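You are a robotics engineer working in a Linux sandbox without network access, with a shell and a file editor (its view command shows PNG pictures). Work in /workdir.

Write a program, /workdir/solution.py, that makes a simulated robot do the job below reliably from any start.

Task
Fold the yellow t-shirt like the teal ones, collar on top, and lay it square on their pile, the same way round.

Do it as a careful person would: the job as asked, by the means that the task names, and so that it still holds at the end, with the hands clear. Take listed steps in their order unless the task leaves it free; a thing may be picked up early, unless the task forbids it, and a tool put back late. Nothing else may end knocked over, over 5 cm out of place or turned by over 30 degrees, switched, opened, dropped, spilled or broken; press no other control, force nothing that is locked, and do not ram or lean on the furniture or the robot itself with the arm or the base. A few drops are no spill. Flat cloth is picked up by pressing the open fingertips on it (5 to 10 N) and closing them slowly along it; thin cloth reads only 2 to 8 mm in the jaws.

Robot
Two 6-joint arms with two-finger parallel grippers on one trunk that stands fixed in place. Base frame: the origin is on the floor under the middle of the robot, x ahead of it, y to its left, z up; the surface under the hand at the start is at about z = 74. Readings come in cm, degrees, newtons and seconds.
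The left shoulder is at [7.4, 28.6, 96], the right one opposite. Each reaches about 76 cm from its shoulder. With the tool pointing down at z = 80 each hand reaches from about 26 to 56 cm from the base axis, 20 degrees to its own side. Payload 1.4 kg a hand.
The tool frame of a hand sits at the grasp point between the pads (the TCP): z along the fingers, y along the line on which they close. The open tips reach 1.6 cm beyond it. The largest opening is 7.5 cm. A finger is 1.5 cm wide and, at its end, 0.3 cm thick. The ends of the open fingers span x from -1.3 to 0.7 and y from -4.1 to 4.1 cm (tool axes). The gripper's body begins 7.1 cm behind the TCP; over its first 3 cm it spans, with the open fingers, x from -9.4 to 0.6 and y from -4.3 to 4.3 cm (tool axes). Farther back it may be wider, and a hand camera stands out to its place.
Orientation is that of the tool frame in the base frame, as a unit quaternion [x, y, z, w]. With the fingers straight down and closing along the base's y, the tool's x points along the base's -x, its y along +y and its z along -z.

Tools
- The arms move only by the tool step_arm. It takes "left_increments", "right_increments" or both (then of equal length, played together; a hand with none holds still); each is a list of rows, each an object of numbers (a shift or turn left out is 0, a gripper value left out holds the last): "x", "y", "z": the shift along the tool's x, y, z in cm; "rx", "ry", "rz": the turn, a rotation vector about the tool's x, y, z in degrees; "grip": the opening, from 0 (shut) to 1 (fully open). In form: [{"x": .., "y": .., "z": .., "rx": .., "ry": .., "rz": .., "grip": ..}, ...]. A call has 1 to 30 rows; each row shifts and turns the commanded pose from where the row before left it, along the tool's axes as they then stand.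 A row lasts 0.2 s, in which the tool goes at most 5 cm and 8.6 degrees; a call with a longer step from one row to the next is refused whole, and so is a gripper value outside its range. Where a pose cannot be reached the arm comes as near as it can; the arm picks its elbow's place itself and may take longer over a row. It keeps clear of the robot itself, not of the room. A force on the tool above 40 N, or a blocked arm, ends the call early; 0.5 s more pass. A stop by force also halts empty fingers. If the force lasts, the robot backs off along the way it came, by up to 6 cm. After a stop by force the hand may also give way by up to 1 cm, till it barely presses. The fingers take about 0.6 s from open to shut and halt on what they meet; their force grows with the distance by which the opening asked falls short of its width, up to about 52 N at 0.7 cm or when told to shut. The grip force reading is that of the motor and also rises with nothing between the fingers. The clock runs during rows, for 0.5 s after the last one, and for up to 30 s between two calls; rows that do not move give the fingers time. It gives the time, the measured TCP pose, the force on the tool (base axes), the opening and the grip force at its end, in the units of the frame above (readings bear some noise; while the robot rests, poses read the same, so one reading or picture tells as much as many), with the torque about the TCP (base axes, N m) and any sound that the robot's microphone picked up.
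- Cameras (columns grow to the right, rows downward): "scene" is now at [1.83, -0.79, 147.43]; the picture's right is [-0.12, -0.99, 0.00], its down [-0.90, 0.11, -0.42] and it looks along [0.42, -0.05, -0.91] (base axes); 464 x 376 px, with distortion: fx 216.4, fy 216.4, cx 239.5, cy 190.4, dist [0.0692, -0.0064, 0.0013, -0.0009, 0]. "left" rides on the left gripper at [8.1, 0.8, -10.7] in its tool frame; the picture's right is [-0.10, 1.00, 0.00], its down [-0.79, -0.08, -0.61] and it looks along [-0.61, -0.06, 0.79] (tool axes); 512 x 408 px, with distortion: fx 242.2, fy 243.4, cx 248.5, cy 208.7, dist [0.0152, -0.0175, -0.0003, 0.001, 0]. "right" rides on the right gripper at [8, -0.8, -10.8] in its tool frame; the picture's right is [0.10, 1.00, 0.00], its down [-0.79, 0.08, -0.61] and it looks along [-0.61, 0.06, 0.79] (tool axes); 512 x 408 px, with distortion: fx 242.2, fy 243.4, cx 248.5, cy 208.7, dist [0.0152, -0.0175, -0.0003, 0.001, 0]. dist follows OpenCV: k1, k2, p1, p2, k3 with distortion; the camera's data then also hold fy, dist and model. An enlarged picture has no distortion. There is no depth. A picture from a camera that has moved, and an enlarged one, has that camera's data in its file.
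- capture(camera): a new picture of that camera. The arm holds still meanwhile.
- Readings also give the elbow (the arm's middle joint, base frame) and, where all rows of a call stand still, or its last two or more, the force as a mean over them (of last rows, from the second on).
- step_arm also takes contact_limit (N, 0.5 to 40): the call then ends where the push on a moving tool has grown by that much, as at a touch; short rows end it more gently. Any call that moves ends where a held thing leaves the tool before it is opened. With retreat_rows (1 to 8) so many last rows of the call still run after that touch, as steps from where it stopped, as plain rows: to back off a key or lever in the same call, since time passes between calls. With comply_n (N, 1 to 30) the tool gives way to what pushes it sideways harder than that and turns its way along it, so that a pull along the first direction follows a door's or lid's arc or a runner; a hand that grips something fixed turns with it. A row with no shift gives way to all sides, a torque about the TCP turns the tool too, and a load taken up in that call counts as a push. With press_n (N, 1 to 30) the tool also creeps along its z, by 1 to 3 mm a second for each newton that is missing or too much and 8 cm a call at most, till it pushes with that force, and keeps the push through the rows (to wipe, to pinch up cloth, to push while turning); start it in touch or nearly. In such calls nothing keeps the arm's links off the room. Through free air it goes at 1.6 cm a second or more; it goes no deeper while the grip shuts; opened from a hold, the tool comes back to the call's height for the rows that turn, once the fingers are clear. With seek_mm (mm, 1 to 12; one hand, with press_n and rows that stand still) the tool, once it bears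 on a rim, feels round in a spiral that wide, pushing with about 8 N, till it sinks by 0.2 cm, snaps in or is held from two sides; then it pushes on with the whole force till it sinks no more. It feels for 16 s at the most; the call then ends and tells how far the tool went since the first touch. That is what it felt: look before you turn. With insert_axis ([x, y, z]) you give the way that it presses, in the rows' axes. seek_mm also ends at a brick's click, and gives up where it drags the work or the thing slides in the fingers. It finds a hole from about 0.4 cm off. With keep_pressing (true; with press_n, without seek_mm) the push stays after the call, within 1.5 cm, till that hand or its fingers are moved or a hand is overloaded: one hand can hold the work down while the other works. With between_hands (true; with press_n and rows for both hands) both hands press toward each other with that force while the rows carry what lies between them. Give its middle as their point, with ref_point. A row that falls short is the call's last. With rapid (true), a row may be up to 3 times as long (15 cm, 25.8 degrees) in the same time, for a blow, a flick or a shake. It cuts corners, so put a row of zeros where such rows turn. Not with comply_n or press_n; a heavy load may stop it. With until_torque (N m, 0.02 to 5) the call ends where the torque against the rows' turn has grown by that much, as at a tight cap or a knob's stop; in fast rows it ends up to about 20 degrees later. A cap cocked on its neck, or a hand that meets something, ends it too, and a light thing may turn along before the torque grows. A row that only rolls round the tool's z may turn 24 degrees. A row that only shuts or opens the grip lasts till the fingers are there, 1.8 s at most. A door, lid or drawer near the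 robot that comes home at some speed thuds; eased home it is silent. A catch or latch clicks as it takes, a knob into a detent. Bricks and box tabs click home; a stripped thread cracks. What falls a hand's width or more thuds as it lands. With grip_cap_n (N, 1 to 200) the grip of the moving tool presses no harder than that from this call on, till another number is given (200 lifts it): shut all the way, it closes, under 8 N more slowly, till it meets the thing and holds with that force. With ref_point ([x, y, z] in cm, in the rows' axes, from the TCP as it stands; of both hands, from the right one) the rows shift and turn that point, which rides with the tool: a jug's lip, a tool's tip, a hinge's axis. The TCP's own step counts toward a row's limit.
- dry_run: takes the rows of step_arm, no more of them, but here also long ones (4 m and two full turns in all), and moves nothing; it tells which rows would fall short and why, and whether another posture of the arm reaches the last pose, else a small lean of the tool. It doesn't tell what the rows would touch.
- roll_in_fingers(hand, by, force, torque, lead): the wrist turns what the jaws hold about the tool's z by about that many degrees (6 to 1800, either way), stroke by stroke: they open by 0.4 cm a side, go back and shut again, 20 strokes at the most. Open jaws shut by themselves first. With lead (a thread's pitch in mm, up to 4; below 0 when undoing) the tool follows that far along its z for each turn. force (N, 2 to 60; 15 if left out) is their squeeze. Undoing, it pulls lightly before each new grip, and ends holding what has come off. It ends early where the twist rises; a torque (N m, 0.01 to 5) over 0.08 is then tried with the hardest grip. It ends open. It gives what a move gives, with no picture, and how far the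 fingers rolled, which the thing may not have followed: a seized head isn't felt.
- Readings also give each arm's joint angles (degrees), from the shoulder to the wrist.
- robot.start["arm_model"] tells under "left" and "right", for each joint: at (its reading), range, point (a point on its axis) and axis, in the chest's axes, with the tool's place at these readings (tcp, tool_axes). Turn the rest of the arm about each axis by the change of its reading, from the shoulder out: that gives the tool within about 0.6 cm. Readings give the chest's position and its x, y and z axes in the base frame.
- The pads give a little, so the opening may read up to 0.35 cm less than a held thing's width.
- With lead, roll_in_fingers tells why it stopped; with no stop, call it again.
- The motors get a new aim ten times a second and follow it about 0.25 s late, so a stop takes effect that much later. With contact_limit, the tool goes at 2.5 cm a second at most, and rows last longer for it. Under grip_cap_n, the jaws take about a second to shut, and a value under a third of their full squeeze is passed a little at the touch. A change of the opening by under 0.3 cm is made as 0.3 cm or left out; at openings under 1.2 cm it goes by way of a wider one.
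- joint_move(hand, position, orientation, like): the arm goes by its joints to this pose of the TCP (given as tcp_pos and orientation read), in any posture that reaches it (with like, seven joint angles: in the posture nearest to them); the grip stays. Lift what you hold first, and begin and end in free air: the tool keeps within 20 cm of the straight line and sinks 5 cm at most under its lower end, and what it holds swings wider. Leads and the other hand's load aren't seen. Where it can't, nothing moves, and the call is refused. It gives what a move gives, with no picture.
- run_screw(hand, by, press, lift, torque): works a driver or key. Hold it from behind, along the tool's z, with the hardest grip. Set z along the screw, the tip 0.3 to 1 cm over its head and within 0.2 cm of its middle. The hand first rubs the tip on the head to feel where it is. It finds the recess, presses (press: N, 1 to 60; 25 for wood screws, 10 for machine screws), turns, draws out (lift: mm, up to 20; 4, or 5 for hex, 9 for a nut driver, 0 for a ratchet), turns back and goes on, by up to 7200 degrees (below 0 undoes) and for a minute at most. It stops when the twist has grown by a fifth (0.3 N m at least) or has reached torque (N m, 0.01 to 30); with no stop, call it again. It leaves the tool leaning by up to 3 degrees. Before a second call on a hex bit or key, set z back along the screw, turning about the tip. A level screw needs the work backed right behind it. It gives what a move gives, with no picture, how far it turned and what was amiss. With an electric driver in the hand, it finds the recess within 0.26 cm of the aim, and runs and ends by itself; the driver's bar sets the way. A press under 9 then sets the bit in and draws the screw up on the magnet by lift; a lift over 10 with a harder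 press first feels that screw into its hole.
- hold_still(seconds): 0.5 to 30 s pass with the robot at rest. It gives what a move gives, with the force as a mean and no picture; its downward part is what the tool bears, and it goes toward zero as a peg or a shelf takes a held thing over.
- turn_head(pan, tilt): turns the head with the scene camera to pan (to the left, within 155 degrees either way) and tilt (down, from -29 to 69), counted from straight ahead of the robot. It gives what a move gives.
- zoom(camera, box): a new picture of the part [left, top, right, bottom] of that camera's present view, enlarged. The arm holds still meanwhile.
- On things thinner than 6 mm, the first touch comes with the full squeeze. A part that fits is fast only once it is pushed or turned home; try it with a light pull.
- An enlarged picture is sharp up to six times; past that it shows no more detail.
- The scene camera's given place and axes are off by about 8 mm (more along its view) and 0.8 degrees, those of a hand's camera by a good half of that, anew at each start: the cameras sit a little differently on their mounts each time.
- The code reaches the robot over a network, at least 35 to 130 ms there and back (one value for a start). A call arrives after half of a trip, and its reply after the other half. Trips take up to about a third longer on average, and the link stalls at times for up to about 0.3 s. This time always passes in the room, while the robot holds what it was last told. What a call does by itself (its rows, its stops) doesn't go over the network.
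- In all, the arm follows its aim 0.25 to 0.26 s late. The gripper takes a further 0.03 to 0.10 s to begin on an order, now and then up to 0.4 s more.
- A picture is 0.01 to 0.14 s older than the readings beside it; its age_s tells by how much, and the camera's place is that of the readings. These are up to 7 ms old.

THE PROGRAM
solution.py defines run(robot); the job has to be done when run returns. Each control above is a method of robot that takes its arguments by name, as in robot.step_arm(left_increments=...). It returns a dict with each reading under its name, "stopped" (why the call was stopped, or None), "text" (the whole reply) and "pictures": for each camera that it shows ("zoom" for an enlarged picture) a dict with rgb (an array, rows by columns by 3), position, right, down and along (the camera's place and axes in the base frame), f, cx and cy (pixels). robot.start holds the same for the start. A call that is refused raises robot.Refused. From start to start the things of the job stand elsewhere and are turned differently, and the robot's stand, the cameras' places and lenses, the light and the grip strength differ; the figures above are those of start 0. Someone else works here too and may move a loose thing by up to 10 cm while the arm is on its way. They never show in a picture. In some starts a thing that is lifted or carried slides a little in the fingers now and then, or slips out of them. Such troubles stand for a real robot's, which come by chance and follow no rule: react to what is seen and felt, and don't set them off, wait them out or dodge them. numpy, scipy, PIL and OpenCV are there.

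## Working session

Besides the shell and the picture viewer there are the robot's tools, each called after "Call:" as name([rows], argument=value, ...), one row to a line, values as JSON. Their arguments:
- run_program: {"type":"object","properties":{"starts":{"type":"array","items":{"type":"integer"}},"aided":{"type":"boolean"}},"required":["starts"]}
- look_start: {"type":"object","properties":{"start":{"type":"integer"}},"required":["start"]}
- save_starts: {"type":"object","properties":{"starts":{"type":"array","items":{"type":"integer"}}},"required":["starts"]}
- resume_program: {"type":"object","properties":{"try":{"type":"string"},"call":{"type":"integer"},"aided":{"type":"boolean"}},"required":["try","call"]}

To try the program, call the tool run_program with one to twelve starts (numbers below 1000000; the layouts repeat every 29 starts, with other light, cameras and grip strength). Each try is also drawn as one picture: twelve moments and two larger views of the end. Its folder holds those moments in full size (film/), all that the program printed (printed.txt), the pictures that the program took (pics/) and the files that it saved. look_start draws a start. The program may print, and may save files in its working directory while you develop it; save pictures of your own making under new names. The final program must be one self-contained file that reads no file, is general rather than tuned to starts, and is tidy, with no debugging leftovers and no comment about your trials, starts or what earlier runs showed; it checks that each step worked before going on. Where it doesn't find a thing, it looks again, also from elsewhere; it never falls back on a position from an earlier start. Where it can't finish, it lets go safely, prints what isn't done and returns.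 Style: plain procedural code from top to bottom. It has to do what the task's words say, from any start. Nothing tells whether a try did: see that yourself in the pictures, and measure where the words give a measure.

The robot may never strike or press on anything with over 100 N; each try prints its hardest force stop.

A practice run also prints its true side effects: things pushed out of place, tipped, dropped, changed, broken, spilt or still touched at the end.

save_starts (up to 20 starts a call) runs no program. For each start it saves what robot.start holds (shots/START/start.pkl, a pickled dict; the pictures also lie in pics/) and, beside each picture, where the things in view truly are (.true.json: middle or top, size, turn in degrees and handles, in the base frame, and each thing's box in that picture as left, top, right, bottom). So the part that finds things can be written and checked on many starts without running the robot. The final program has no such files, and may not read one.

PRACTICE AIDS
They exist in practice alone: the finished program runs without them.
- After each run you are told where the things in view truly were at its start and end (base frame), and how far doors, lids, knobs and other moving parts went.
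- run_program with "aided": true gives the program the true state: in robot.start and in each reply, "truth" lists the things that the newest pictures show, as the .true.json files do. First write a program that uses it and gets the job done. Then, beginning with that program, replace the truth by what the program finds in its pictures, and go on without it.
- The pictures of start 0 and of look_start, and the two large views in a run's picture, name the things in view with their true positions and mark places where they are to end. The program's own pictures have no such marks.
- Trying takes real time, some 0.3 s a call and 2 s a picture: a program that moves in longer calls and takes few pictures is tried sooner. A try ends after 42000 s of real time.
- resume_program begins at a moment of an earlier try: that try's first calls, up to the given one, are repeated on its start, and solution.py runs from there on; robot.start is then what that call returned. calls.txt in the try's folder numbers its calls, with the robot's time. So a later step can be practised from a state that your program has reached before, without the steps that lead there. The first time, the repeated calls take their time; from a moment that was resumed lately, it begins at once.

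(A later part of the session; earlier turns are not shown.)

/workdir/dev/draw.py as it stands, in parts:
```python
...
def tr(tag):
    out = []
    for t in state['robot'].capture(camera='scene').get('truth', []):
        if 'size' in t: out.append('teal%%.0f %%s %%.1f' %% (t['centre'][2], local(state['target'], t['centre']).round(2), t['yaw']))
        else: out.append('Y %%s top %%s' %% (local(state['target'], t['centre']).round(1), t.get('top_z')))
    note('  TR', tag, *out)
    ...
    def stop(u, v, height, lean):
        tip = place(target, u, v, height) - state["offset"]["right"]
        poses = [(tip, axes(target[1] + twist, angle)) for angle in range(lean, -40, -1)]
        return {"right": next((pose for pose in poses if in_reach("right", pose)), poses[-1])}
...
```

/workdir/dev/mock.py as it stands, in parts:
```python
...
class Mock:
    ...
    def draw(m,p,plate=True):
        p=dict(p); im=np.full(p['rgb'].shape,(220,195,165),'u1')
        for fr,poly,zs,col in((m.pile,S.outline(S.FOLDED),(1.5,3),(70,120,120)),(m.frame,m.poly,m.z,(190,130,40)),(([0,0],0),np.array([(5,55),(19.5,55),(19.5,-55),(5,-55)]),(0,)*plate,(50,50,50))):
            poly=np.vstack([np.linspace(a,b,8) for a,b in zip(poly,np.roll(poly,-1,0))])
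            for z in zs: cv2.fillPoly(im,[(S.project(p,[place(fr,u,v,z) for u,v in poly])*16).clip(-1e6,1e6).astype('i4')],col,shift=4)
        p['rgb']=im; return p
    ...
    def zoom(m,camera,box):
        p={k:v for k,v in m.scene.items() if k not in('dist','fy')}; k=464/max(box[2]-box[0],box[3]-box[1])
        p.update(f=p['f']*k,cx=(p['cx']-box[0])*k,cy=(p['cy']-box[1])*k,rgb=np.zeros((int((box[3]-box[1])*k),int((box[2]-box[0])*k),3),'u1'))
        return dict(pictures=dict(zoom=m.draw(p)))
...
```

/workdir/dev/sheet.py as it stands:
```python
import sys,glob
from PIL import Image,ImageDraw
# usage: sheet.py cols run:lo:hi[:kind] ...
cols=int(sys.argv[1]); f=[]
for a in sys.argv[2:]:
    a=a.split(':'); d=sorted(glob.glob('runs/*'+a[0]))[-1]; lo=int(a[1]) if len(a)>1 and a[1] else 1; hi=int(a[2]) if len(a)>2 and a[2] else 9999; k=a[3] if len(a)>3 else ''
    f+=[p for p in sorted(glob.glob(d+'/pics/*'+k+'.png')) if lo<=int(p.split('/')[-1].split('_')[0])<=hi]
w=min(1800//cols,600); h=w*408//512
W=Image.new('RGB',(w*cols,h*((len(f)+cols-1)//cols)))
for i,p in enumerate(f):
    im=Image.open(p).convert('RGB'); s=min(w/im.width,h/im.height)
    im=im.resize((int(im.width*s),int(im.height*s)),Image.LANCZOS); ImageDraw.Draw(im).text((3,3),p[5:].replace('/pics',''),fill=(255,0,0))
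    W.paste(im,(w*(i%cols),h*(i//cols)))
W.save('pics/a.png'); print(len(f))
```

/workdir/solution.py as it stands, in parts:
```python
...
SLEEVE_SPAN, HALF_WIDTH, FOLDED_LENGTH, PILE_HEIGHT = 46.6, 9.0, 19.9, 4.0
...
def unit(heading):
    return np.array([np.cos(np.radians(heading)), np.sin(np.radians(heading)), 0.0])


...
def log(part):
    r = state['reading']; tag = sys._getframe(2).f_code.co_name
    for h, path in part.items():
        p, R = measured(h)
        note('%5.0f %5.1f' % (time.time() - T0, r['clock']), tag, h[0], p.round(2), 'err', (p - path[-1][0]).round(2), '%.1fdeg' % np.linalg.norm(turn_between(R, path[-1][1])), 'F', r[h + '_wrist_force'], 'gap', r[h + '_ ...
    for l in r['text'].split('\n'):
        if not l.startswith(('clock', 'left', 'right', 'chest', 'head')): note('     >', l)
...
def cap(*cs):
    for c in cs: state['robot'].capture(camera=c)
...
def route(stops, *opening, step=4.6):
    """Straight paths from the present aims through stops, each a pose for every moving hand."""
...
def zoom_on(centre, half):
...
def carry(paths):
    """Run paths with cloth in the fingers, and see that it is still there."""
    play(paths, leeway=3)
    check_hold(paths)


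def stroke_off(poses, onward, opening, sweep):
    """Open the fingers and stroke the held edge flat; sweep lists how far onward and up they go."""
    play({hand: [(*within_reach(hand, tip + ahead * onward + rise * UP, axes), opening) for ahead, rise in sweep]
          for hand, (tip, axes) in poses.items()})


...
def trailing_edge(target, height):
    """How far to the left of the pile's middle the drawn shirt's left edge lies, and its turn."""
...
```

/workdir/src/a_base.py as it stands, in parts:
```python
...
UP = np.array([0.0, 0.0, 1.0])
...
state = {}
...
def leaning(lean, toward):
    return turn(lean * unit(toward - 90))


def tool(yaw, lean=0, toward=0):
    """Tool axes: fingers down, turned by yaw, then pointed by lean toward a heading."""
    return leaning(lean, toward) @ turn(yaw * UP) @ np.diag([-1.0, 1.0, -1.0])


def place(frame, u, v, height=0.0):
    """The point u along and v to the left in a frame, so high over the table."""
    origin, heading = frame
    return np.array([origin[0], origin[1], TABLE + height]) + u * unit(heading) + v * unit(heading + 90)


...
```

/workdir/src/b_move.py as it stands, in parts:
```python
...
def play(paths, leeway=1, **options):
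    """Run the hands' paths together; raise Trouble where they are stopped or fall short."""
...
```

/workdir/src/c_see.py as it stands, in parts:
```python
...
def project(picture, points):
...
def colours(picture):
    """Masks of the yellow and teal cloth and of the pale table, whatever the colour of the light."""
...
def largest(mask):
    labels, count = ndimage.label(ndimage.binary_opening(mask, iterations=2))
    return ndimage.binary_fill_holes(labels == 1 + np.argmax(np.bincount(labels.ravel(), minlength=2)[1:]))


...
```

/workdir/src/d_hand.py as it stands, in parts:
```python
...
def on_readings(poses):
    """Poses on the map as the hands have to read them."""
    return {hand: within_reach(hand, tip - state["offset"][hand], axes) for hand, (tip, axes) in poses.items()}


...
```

View /workdir/pics/a.png

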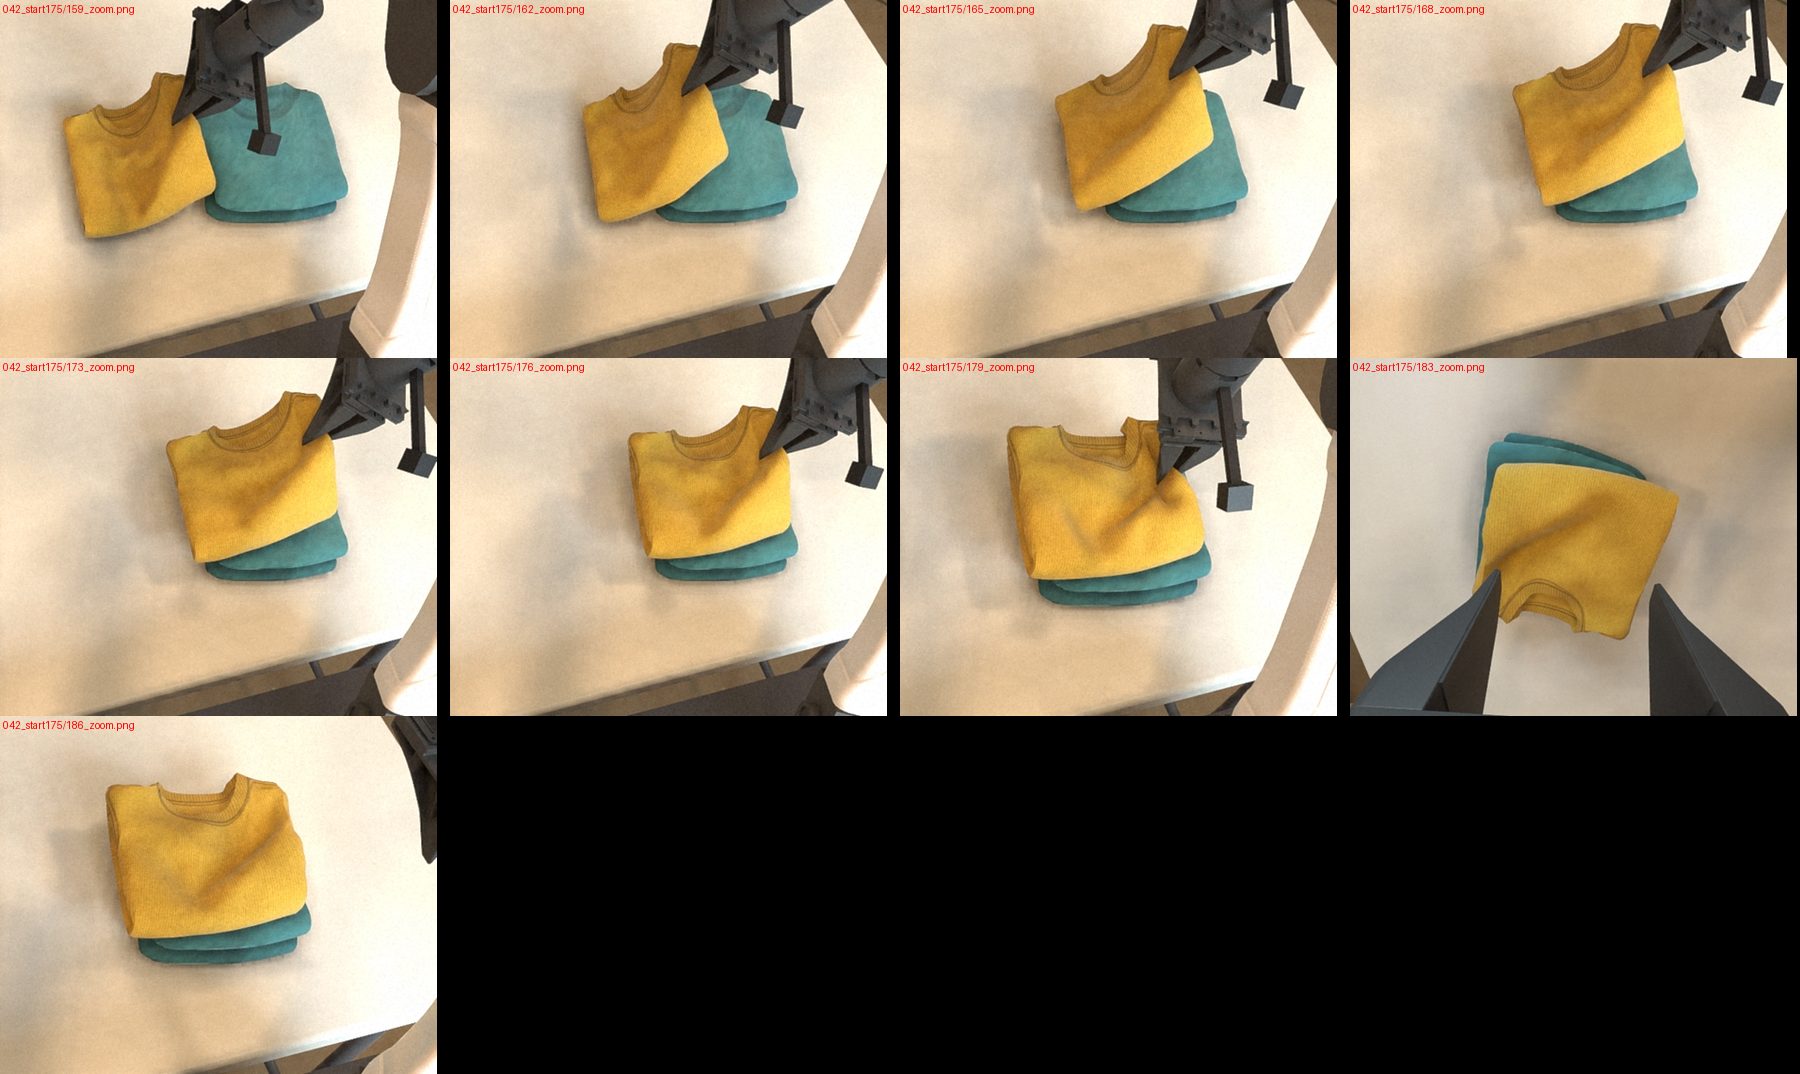

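```bash
cd /workdir && for r in 027_start74 027_start85 028_start74 029_start74 030_start74 031_start85 032_start85 033_start74 035_start122 036_start113 040_start143; do echo "## $r"; grep -E "own_corners|packet|laid|stroke_off|pinch|trailing" runs/$r/log.txt | tail -16 | sed -E "s/.*'top_z': ([0-9.]+).*/top \1/" | cut -c1-40 | tr '\n' '|'; echo; done; python3 -c "
from PIL import Image
im=Image.open('runs/042_start175/film.png'); print(im.size)"
```

```text
## 027_start74
 1048  92.6 pinch l [29.74  9.62 74.31] | 1048  92.6 pinch r [29.85 -2.87 74.66] |top 90.9| 1217 100.1 stroke_off l [47.56 10.81 83| 1217 100.1 stroke_off r [47.89 -2.65 83|   packet length 18.4 width 17.2|   packet [40.3  3.3 74. ] 5.4 seen 0.93|top 77.6|   packet [ 60.4 -12.3  74. ] -36.3 seen|top 77.6| 1588 131.9 pinch r [ 57.43 -15.88  74.7|top 85.4|top 83.5| 1792 139.4 stroke_off r [ 38.93 -40.64 |   laid [-0.4 -0.7] 22.7 seen 0.83 exces|top 81.9|
## 027_start85
top 76.4|  250  30.6 pinch r [ 52.25 -19.08  74.0|top 77.7|  434  41.1 stroke_off r [52.02  3.9  82|top 77.2|top 77.2|top 76.7|top 76.7|top 76.7|  985  85.8 pinch l [29.42  5.4  74.89] |  985  85.8 pinch r [29.38 -6.05 74.74] |top 82.0|top 82.0|top 82.0|top 82.0|top 82.0|
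## 028_start74
   packet [ 60.4 -12.3  74. ] -36.4 seen|top 77.6| 1659 133.2 pinch r [ 57.52 -15.95  74.8|top 85.3|top 83.4| 1849 140.3 stroke_off r [ 38.72 -38.71 |   laid [-0.7 -0.2] 13.9 seen 0.84 exces|top 82.2|   laid [-1.2  0.5] 18.6 seen 0.85 exces|top 82.0|
## 029_start74
   packet [ 60.4 -12.3  74. ] -36.3 seen|top 77.6|  153 133.3 pinch r [ 57.45 -15.96  74.8|top 78.3|top 79.7|top 84.7|top 85.4|top 85.3|top 85.4|top 85.1|top 85.1|top 83.4|  454 145.6 stroke_off r [ 39.04 -41.25 |   laid [ 0.5 -1.3] 10.9 seen 0.89 exces|top 82.2|
## 030_start74
   packet [ 60.4 -12.3  74. ] -36.3 seen|top 77.6|  165 133.2 pinch r [ 57.34 -16.03  74.8|   trailing v 23.5 turn 13.1 near -10.8 |top 85.2|   trailing v 16.1 turn 5.8 near -9.7 fa|top 86.8|   trailing v 10.8 turn 1.3 near -9.2 fa|top 87.7|top 83.6|  394 142.5 stroke_off r [ 36.95 -39.56 |   laid [ 0.1 -0.9] 3.8 seen 0.84 excess|top 82.2|
## 031_start85

## 032_start85
('pinch', -3, 0, 9.5) 5 OK|('pinch', -3, 0, 11) 5 OK|('pinch', -3, 10, 9.5) 5 OK|('pinch', -3, 10, 11) 5 OK|('pinch', 1, -10, 9.5) 5 OK|('pinch', 1, -10, 11) 5 OK|('pinch', 1, 0, 9.5) 5 OK|('pinch', 1, 0, 11) 5 OK|('pinch', 1, 10, 9.5) 5 OK|('pinch', 1, 10, 11) 5 OK|('pinch', 7, -10, 9.5) 6 OK|('pinch', 7, -10, 11) 6 OK|('pinch', 7, 0, 9.5) 6 OK|('pinch', 7, 0, 11) 6 OK|('pinch', 7, 10, 9.5) 6 OK|('pinch', 7, 10, 11) 6 OK|
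## 033_start74
   packet [ 60.4 -12.3  74. ] -36.7 seen|top 77.6|  161 133.4 pinch r [ 58.82 -17.22  74.8|   trailing v 23.2 turn 7.4 near -11.4 f|top 85.0|   trailing v 15.9 turn 1.3 near -10.8 f|top 86.6|   trailing v 10.8 turn 1.8 near -11.1 f|top 87.4|top 83.2|  424 143.1 stroke_off r [ 37.85 -39.49 |   packet [ 43.2 -31.9  74. ] -35.4 seen|top 82.3|   laid -1.5 -0.1 0.4 (np.float64(18.481|
## 035_start122
  502  37.0 stroke_off l [57.36 -4.97 75|top 77.4|  538  38.6 stroke_off l [56.98 -4.97 82|top 76.4|top 76.4|top 76.4|top 76.3|  720  61.4 pinch r [ 52.59 -21.51  74.3|top 77.5|top 77.6|top 77.5|  900  70.1 stroke_off r [55.37  3.26 76|top 76.8|  931  71.7 stroke_off r [55.31  3.09 83|top 76.7|top 76.7|
## 036_start113
   packet [41.7 -0.3 74. ] 4.6 seen 0.93|top 78.4|   packet [26.2 -4.6 74. ] 8.1 seen 0.76|top 77.4| 1232 136.9 pinch r [25.02 -9.97 74.7 ] |   trailing v 25.1 turn 7.4 near -7.8 fa|top 84.6|   trailing v 17.2 turn 2.6 near -8.2 fa|top 86.5|   trailing v 12.8 turn 2.3 near -8.2 fa|top 86.8|top 82.7| 1422 146.5 stroke_off r [ 26.3  -39.04 |   packet [ 29.2 -30.3  74. ] -2.4 seen |top 81.5|   laid 1.5 -0.8 -4.7 (np.float64(18.169|
## 040_start143
top 90.9|top 90.9|top 86.0|top 85.9|top 82.5|top 78.6|  296  86.6 stroke_off l [50.22  9.59 83|  296  86.6 stroke_off r [50.93 -5.68 83|top 77.4|   packet length (np.float64(20.36276111|
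(1280, 1000)
```

View /workdir/runs/042_start175/film.png

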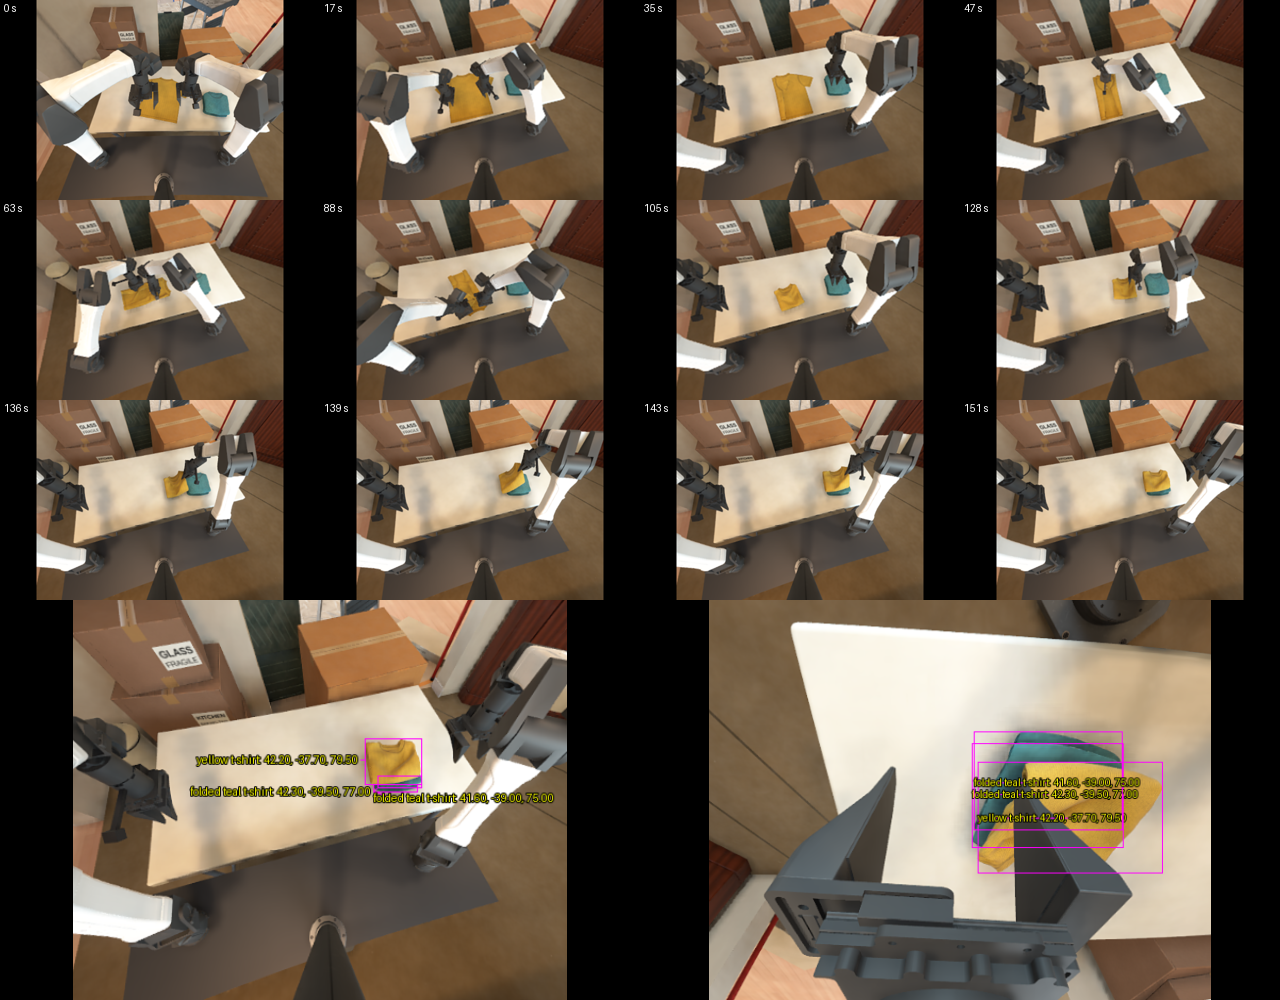

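```bash
cd /workdir && cat > x/t.py <<'EOF'
stops = [stop(u, v - 2, 3, min(LEAN, 25))]
pitch0 = pitch
for v, height, edge_height, gain in HL:
    pitch = pitch0 + DP
    carry(route([*stops, stop(along, v, height, LEAN)], step=2.3))
    left, skew = trailing_edge(target, edge_height); tr(v)
    stops, twist = [], np.clip(twist - gain * skew, -30, 30)
cap('right')
end = stop(along, END, PILE_HEIGHT + 2.3, 0)
carry(route([*(stop(along + a, END + b, h, l) for a, b, h, l in WAY), end], step=1.5)); tr('down')
zoom_on(target[0], 18); cap("right")
stroke_off(end, unit(target[1] + twist - 90), 4.6, ((0.8, 0), (1.8, 0), (2.3, 0.1), (2.8, 0.6), (3.2, 2), (3.2, 5), (2, 8)))
EOF
cat > dev/x.sh <<'EOF'
cd /workdir; (echo "LEAN, DP, END = 30, 0, -7.6; HL = (12, 8.5, 1.2, 1.3), (4, 12.5, 2.0, 1.0), (-3, 13.5, 4.5, 1.0); WAY = (0, 2.6, 13, 28), (0, 0.6, 10, 22)"; echo "$2"; cat x/t.py) > x/cur.py; python3 dev/draw.py $1 x/cur.py && python3 -m py_compile solution.py
EOF
cat > dev/xv.sh <<'EOF'
cd /workdir; r=$(ls runs | tail -1); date; grep -E "TR|trailing|>|Error" runs/$r/log.txt | sed -E 's/teal75 \[[^]]*\] \S+//' | cut -c1-150; cat runs/$r/printed.txt; python3 dev/sheet.py 4 $r:::zoom $r:::right
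EOF
sh dev/x.sh 041_start175 "LEAN = 8; END = -7.3; HL = (12, 8.5, 1.2, 1.3), (4, 12.5, 2.0, 1.0), (-2.5, 13.5, 4.5, 1.0); WAY = (0, 2.9, 13, 8), (0, 0.8, 10, 8)"
```

```text
call 134
```

Call:
resume_program(try="041_start175", call=134, aided=true)

```text
start 175: the program ran to its end; ended at 147 s after 22 calls; force stops 0; side effects: none; picture: runs/043_start175/film.png
truly, at the start (base frame, cm): yellow t-shirt middle [50.5, 0.8, 74.2], its own corners (two of the hem, then the upper outer ends) [[27.2, -9.6, 74.2], [33.7, 19.9, 74.2], [65.3, 21.1, 74.3], [55.4, -23.9, 74.3]], the middle of its top edge [68.1, -3.1, 74.2], 100% lying open; folded teal t-shirt middle [42.3, -39.5, 77.0], turned -100.0 degrees; folded teal t-shirt middle [41.6, -39.0, 75.0], turned -102.0 degrees
truly, at the end (base frame, cm): yellow t-shirt middle [41.6, -39.0, 79.4], its own corners (two of the hem, then the upper outer ends) [[50.4, -34.4, 78.6], [47.5, -45.5, 78.6], [45.3, -36.7, 79.3], [44.9, -40.9, 79.3]], the middle of its top edge [50.3, -41.9, 78.5], 28% lying open; folded teal t-shirt middle [42.2, -41.0, 77.0], turned -99.0 degrees; folded teal t-shirt middle [41.6, -39.0, 75.0], turned -102.0 degrees
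```

```bash
sh /workdir/dev/xv.sh
```

```text
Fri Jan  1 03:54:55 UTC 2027
  TR start Y [-1.8 25.5] top 78.1  teal77 [ 0.09 -0.29] -100.0
   trailing v 24.1 turn 3.4 near -10.1 far 9.3
  TR 12 Y [-1.3 16. ] top 84.6 teal77 [ 0.09 -0.29] -100.0 
   trailing v 15.6 turn 0.2 near -9.5 far 10.4
  TR 4 Y [-1.   8.2] top 88.9 teal77 [ 0.09 -0.29] -100.0 
   trailing v 11.5 turn 1.5 near -9.4 far 10.7
  TR -2.5 Y [-0.7  3.3] top 90.2 teal77 [ 0.25 -1.79] -99.0 
  TR down Y [-0.7  0.2] top 83.3 teal77 [ 0.25 -1.79] -99.0 
  TR end Y [-0.7  0.1] top 82.4 teal77 [ 0.25 -1.79] -99.0 
8
```

View /workdir/pics/a.png

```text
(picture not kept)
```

```bash
cd /workdir && sh dev/x.sh 041_start175 "LEAN = 25; END = -7.3; HL = (12, 8.5, 1.2, 1.3), (3.5, 14.3, 2.5, 1.0), (-2.7, 15, 4.8, 1.0); WAY = (0, 2.9, 13, 0), (0, 0.8, 10, -5)"
```

```text
call 134
```

Call:
resume_program(try="041_start175", call=134, aided=true)

```text
start 175: the program ran to its end; ended at 148 s after 22 calls; force stops 0; side effects: none; picture: runs/044_start175/film.png
truly, at the start (base frame, cm): yellow t-shirt middle [50.5, 0.8, 74.2], its own corners (two of the hem, then the upper outer ends) [[27.2, -9.6, 74.2], [33.7, 19.9, 74.2], [65.3, 21.1, 74.3], [55.4, -23.9, 74.3]], the middle of its top edge [68.1, -3.1, 74.2], 100% lying open; folded teal t-shirt middle [42.3, -39.5, 77.0], turned -100.0 degrees; folded teal t-shirt middle [41.6, -39.0, 75.0], turned -102.0 degrees
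truly, at the end (base frame, cm): yellow t-shirt middle [41.7, -38.8, 79.5], its own corners (two of the hem, then the upper outer ends) [[50.8, -34.6, 78.6], [47.5, -45.6, 78.6], [45.5, -36.6, 79.5], [45.5, -40.1, 79.4]], the middle of its top edge [50.3, -41.8, 78.6], 28% lying open; folded teal t-shirt middle [42.3, -39.5, 77.0], turned -100.0 degrees; folded teal t-shirt middle [41.6, -39.0, 75.0], turned -102.0 degrees
```

```bash
sh /workdir/dev/xv.sh
```

```text
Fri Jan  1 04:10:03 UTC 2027
  TR start Y [-1.8 25.5] top 78.1  teal77 [ 0.09 -0.29] -100.0
   trailing v 25.0 turn 3.8 near -10.1 far 9.1
  TR 12 Y [-1.3 16.7] top 84.3 teal77 [ 0.09 -0.29] -100.0 
   trailing v 14.6 turn -0.1 near -8.9 far 10.6
  TR 3.5 Y [-0.5  7.4] top 90.3 teal77 [ 0.09 -0.29] -100.0 
   trailing v 10.8 turn 4.0 near -8.4 far 11.5
  TR -2.7 Y [-0.3  2.9] top 91.3 teal77 [ 0.09 -0.29] -100.0 
  TR down Y [-0.6  0.5] top 83.3 teal77 [ 0.09 -0.29] -100.0 
  TR end Y [-0.6  0.3] top 82.7 teal77 [ 0.09 -0.29] -100.0 
8
```

View /workdir/pics/a.png

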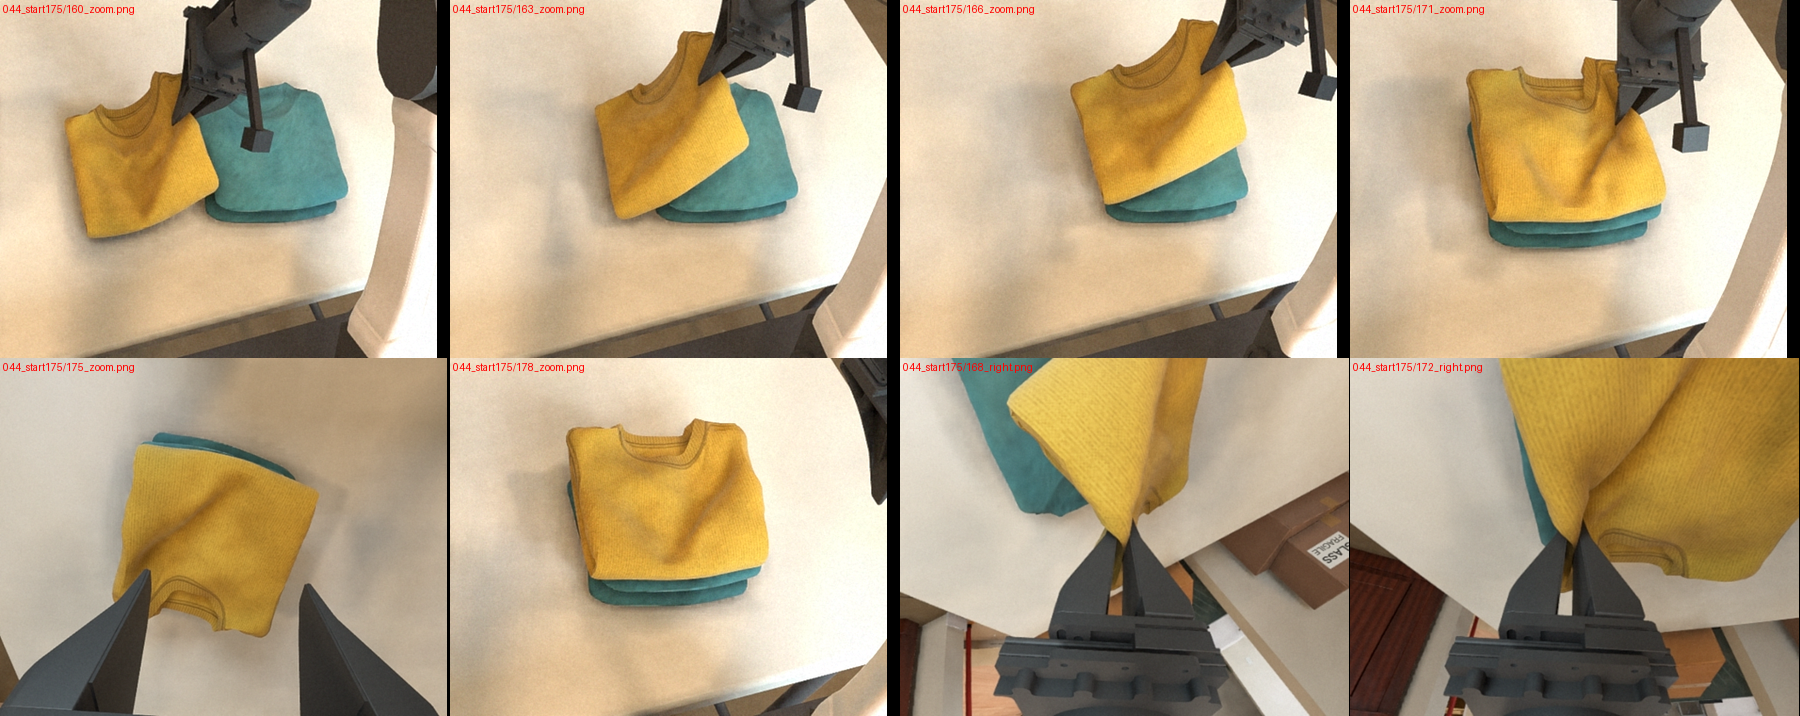

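```bash
cd /workdir && cat >> x/t.py <<'EOF'
def pair(tag):
    for dv in (-2, 2):
        play(route([{'right': (place(target, 1, dv, 21), tool(target[1]))}], 7.5)); state['robot'].zoom(camera='right', box=[100, 0, 400, 230])
    tr(tag)
def at(u, v, h, yaw=0, lean=0, toward=0):
    return on_readings({'right': (place(target, u, v, PILE_HEIGHT + h), leaning(lean, target[1] + toward) @ leaning(pitch0, target[1]) @ tool(target[1] + yaw))})
exec(MORE, {**globals(), **locals()})
EOF
sed -i 's/echo "LEAN, DP/echo "MORE = str(); LEAN, DP/' dev/x.sh
cat > x/m1.txt <<'EOF'
pair('laid')
play(route([at(0, 0, 7, 60), at(0, 0, 2.2, 60)], 5, step=3)); cap('right')
play(route([at(-4.5, -8.5, 2.0, 60)], 5, step=1.5)); cap('right')
play(route([at(-4.5, -9, 7, 60)], 5, step=3))
pair('stroked')
play(route([at(1, -5.5, 7, 80), at(1, -5.5, 1.2, 80)], 7.5, step=3)); cap('right')
play(route([at(1, -5.5, 7, 80)], 7.5, step=3))
pair('patted')
EOF
sh dev/x.sh 041_start175 "LEAN = 25; END = -7.3; HL = (12, 8.5, 1.2, 1.3), (3.5, 14.3, 2.5, 1.0), (-2.7, 15, 4.8, 1.0); WAY = (0, 2.9, 13, 0), (0, 0.8, 10, -5); MORE = base64.b64decode('$(base64 -w0 x/m1.txt)')"
```

```text
call 134
```

Call:
resume_program(try="041_start175", call=134, aided=true)

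```text
start 175: the program ran to its end; ended at 168 s after 45 calls; force stops 0; side effects: none; picture: runs/045_start175/film.png
truly, at the start (base frame, cm): yellow t-shirt middle [50.5, 0.8, 74.2], its own corners (two of the hem, then the upper outer ends) [[27.2, -9.6, 74.2], [33.7, 19.9, 74.2], [65.3, 21.1, 74.3], [55.4, -23.9, 74.3]], the middle of its top edge [68.1, -3.1, 74.2], 100% lying open; folded teal t-shirt middle [42.3, -39.5, 77.0], turned -100.0 degrees; folded teal t-shirt middle [41.6, -39.0, 75.0], turned -102.0 degrees
truly, at the end (base frame, cm): yellow t-shirt middle [39.7, -41.4, 79.3], its own corners (two of the hem, then the upper outer ends) [[49.4, -34.9, 78.7], [45.9, -47.1, 79.5], [43.3, -40.1, 79.7], [44.0, -42.2, 79.0]], the middle of its top edge [47.9, -45.6, 78.9], 30% lying open; folded teal t-shirt middle [42.3, -39.5, 77.0], turned -100.0 degrees; folded teal t-shirt middle [41.6, -39.0, 75.0], turned -102.0 degrees
```

```bash
cd /workdir && cat > dev/st.py <<'EOF'
# stereo height maps from consecutive hand zooms
exec(open('/workdir/dev/h.py').read())
import re
ims=[]
for a in sys.argv[1:]:
    d=sorted(glob.glob('runs/*'+a))[-1]
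    m=re.findall(r'pile \[ *(\S+) +(\S+) +\S+ *\] (\S+)',open(d+'/log.txt').read())[-1]; fr=(np.array([float(m[0]),float(m[1]),74]),float(m[2]))
    ps=[p for p in map(load,sorted(glob.glob(d+'/pics/*zoom.png'))) if p['position'][2]<130]
    s=16; U,V=np.meshgrid(14-np.arange(28*s)/s,14-np.arange(28*s)/s,indexing='ij')
    for p,q in zip(ps[0::2],ps[1::2]):
        def rect(pic):
            uv=project(pic,fr[0]+U[...,None]*unit(fr[1])+V[...,None]*unit(fr[1]+90)+6*UP).astype('f4'); return cv2.remap(cv2.GaussianBlur(pic['rgb'],(0,0),.7),uv[...,0],uv[...,1],cv2.INTER_LINEAR)
        A,B=rect(p),rect(q)
        def g(im):
            x=np.log(im[...,1].astype('f4')+10); x=cv2.GaussianBlur(x,(0,0),.7)-cv2.GaussianBlur(x,(0,0),4); return x/np.sqrt(cv2.GaussianBlur(x*x,(0,0),5)+1e-5)
        a_,b_=g(A),g(B); best=None
        ds=np.arange(-14,14.1,.25)
        for dy in np.arange(-6,6.1,.5):
            sc=np.array([cv2.GaussianBlur(a_*cv2.warpAffine(b_,np.float32([[1,0,x],[0,1,dy]]),b_.shape[::-1]),(0,0),8) for x in ds[::4]]).max(0)[130:330,130:330].mean()
            if best is None or sc>best[0]: best=sc,dy
        C=np.array([cv2.GaussianBlur(a_*cv2.warpAffine(b_,np.float32([[1,0,x],[0,1,best[1]]]),b_.shape[::-1],flags=cv2.INTER_CUBIC),(0,0),8) for x in ds])
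        D=ds[C.argmax(0)]/s; base=(q['position']-p['position'])@unit(fr[1]+90); Z=p['position'][2]-80
        H=2-Z*D/(base-D); k=largest(colours({'rgb':A})['yellow'])&largest(colours({'rgb':B})['yellow']); k=ndimage.binary_erosion(k,iterations=4)
        print(d,'dy',best,'base %.1f Z %.1f'%(base,Z),np.percentile(H[k],[5,50,90,97]).round(1))
        c=cv2.applyColorMap(np.clip((H-np.median(H[k])+2)/4*255,0,255).astype('u1'),cv2.COLORMAP_JET)[...,::-1]*k[...,None]
        ims.append(np.vstack([A,c.astype('u1')]))
cv2.imwrite('pics/a.png',np.hstack(ims)[...,::-1])
EOF
sh dev/xv.sh; python3 dev/st.py 045_start175
```

```text
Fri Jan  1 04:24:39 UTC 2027
  TR start Y [-1.8 25.5] top 78.1  teal77 [ 0.09 -0.29] -100.0
   trailing v 25.0 turn 3.8 near -10.1 far 9.1
  TR 12 Y [-1.3 16.7] top 84.3 teal77 [ 0.09 -0.29] -100.0 
   trailing v 14.6 turn 0.2 near -8.9 far 10.5
  TR 3.5 Y [-0.6  7.5] top 90.3 teal77 [ 0.09 -0.29] -100.0 
   trailing v 10.7 turn 3.3 near -8.4 far 11.5
  TR -2.7 Y [-0.2  2.8] top 91.4 teal77 [ 0.09 -0.29] -100.0 
  TR down Y [-0.5  0.5] top 83.3 teal77 [ 0.09 -0.29] -100.0 
  TR laid Y [-0.5  0.4] top 82.7 teal77 [ 0.09 -0.29] -100.0 
  457 149.7 <module> r [ 42.39 -39.2   80.39] err [-0.4   0.06  0.19] 0.8deg F [-0.3, -0.2, 0.5] gap 4.99 0.0 
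  519 151.8 <module> r [ 36.81 -46.76  80.08] err [-0.09  0.11  0.08] 0.4deg F [2.5, -0.9, 0.0] gap 4.99 0.0 
  548 152.9 <module> r [ 36.61 -47.27  84.84] err [-0.2   0.09 -0.16] 0.6deg F [-0.1, 0.1, -1.1] gap 4.99 0.0 
  TR stroked Y [-2.1 -2.6] top 82.2 teal77 [ 0.09 -0.29] -100.0 
  603 159.3 <module> r [ 42.72 -44.94  79.81] err [-0.11 -0.09  0.61] 0.7deg F [-1.4, 1.9, 14.4] gap 7.5 0.0 
  642 160.4 <module> r [ 42.66 -44.78  84.67] err [-0.17  0.07 -0.33] 0.5deg F [-1.5, 1.0, -0.2] gap 7.5 0.1 
  TR patted Y [-2.1 -2.6] top 82.1 teal77 [ 0.09 -0.29] -100.0 
  TR end Y [-2.1 -2.6] top 82.1 teal77 [ 0.09 -0.29] -100.0 
17
runs/045_start175 dy (np.float32(0.7076765), np.float64(2.0)) base 4.1 Z 27.3 [-1.8 -0.4  0.8  1.4]
runs/045_start175 dy (np.float32(0.68352985), np.float64(2.0)) base 4.2 Z 27.3 [-0.6  0.7  1.8  2.6]
runs/045_start175 dy (np.float32(0.68686336), np.float64(2.0)) base 4.1 Z 27.2 [-1.7 -0.3  0.9  1.8]
```

View /workdir/pics/a.png

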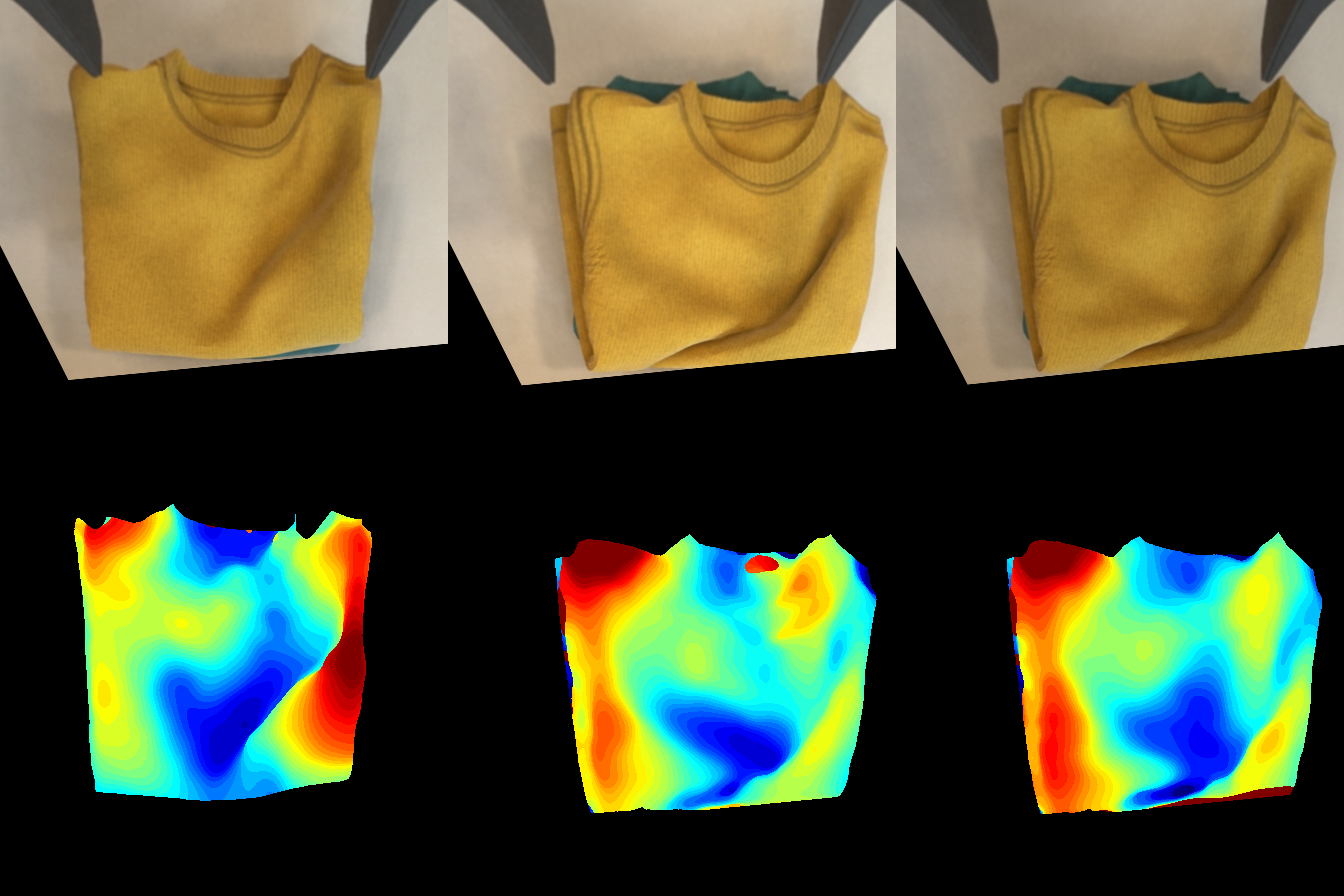

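```bash
cd /workdir && cat > x/m1.txt <<'EOF'
tr('laid')
play(route([at(along, -9.3, 7), at(along, -9.3, 2.0)], 4.6, step=2)); cap('right')
play(route([at(along, -9.3, 7)], 4.6, step=3))
pair('pat1')
play(route([at(-1, -7, 7, 80), at(-1, -7, 2.0, 80)], 6, step=3)); cap('right')
play(route([at(-1, -7, 7, 80)], 6, step=3))
pair('pat2')
EOF
sed -i 's/place(target, 1, dv, 21)/place(target, -1, dv, 21)/' x/t.py
sh dev/x.sh 041_start175 "LEAN = 25; END = -7.3; HL = (12, 8.5, 1.2, 1.3), (3.5, 14.3, 2.5, 1.0), (-2.7, 15, 4.8, 1.0); WAY = (0, 2.7, 13, 10), (0, 0.6, 10, 8); MORE = base64.b64decode('$(base64 -w0 x/m1.txt)')"
```

```text
call 134
```

Call:
resume_program(try="041_start175", call=134, aided=true)

```text
start 175: the program ran to its end; ended at 160 s after 39 calls; force stops 0; side effects: none; picture: runs/046_start175/film.png
truly, at the start (base frame, cm): yellow t-shirt middle [50.5, 0.8, 74.2], its own corners (two of the hem, then the upper outer ends) [[27.2, -9.6, 74.2], [33.7, 19.9, 74.2], [65.3, 21.1, 74.3], [55.4, -23.9, 74.3]], the middle of its top edge [68.1, -3.1, 74.2], 100% lying open; folded teal t-shirt middle [42.3, -39.5, 77.0], turned -100.0 degrees; folded teal t-shirt middle [41.6, -39.0, 75.0], turned -102.0 degrees
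truly, at the end (base frame, cm): yellow t-shirt middle [41.8, -38.8, 79.3], its own corners (two of the hem, then the upper outer ends) [[50.8, -34.5, 78.6], [47.6, -45.5, 78.6], [45.6, -36.5, 79.5], [45.6, -40.1, 79.5]], the middle of its top edge [50.4, -41.8, 78.5], 28% lying open; folded teal t-shirt middle [42.3, -39.5, 77.0], turned -100.0 degrees; folded teal t-shirt middle [41.6, -39.0, 75.0], turned -102.0 degrees
```

```bash
cd /workdir; sh dev/xv.sh; cp pics/a.png pics/b.png; python3 dev/st.py 046_start175
```

```text
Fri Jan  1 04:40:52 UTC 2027
  TR start Y [-1.8 25.5] top 78.1  teal77 [ 0.09 -0.29] -100.0
   trailing v 25.0 turn 4.3 near -10.1 far 9.1
  TR 12 Y [-1.4 16.7] top 84.3 teal77 [ 0.09 -0.29] -100.0 
   trailing v 14.6 turn -0.5 near -8.9 far 10.6
  TR 3.5 Y [-0.6  7.5] top 90.3 teal77 [ 0.09 -0.29] -100.0 
   trailing v 10.8 turn 4.1 near -8.4 far 11.6
  TR -2.7 Y [-0.3  2.9] top 91.4 teal77 [ 0.09 -0.29] -100.0 
  TR down Y [-0.6  0.5] top 83.3 teal77 [ 0.09 -0.29] -100.0 
  TR laid Y [-0.5  0.3] top 82.7 teal77 [ 0.09 -0.29] -100.0 
  567 145.7 <module> r [ 42.51 -48.68  80.18] err [ 0.07 -0.03  0.18] 0.3deg F [0.4, -1.0, 0.7] gap 4.53 0.1 
  599 146.9 <module> r [ 42.42 -48.69  84.9 ] err [-0.01 -0.04 -0.1 ] 0.4deg F [0.7, -0.7, -0.8] gap 4.55 0.1 
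  TR pat1 Y [-0.5  0.3] top 82.6 teal77 [ 0.09 -0.29] -100.0 
  652 152.3 <module> r [ 40.66 -46.15  80.32] err [ 0.05 -0.16  0.32] 0.3deg F [-0.4, 1.0, 3.5] gap 6.0 0.1 
  692 153.4 <module> r [ 40.46 -45.99  84.84] err [-0.14  0.   -0.16] 0.4deg F [0.0, 1.2, -0.6] gap 6.0 0.2 
  TR pat2 Y [-0.5  0.3] top 82.0 teal77 [ 0.09 -0.29] -100.0 
  TR end Y [-0.5  0.3] top 82.0 teal77 [ 0.09 -0.29] -100.0 
14
runs/046_start175 dy (np.float32(0.70827365), np.float64(3.0)) base 4.0 Z 27.3 [-1.3 -0.1  1.2  1.9]
runs/046_start175 dy (np.float32(0.70313954), np.float64(2.0)) base 4.1 Z 27.3 [-1.7 -0.4  0.3  0.6]
```

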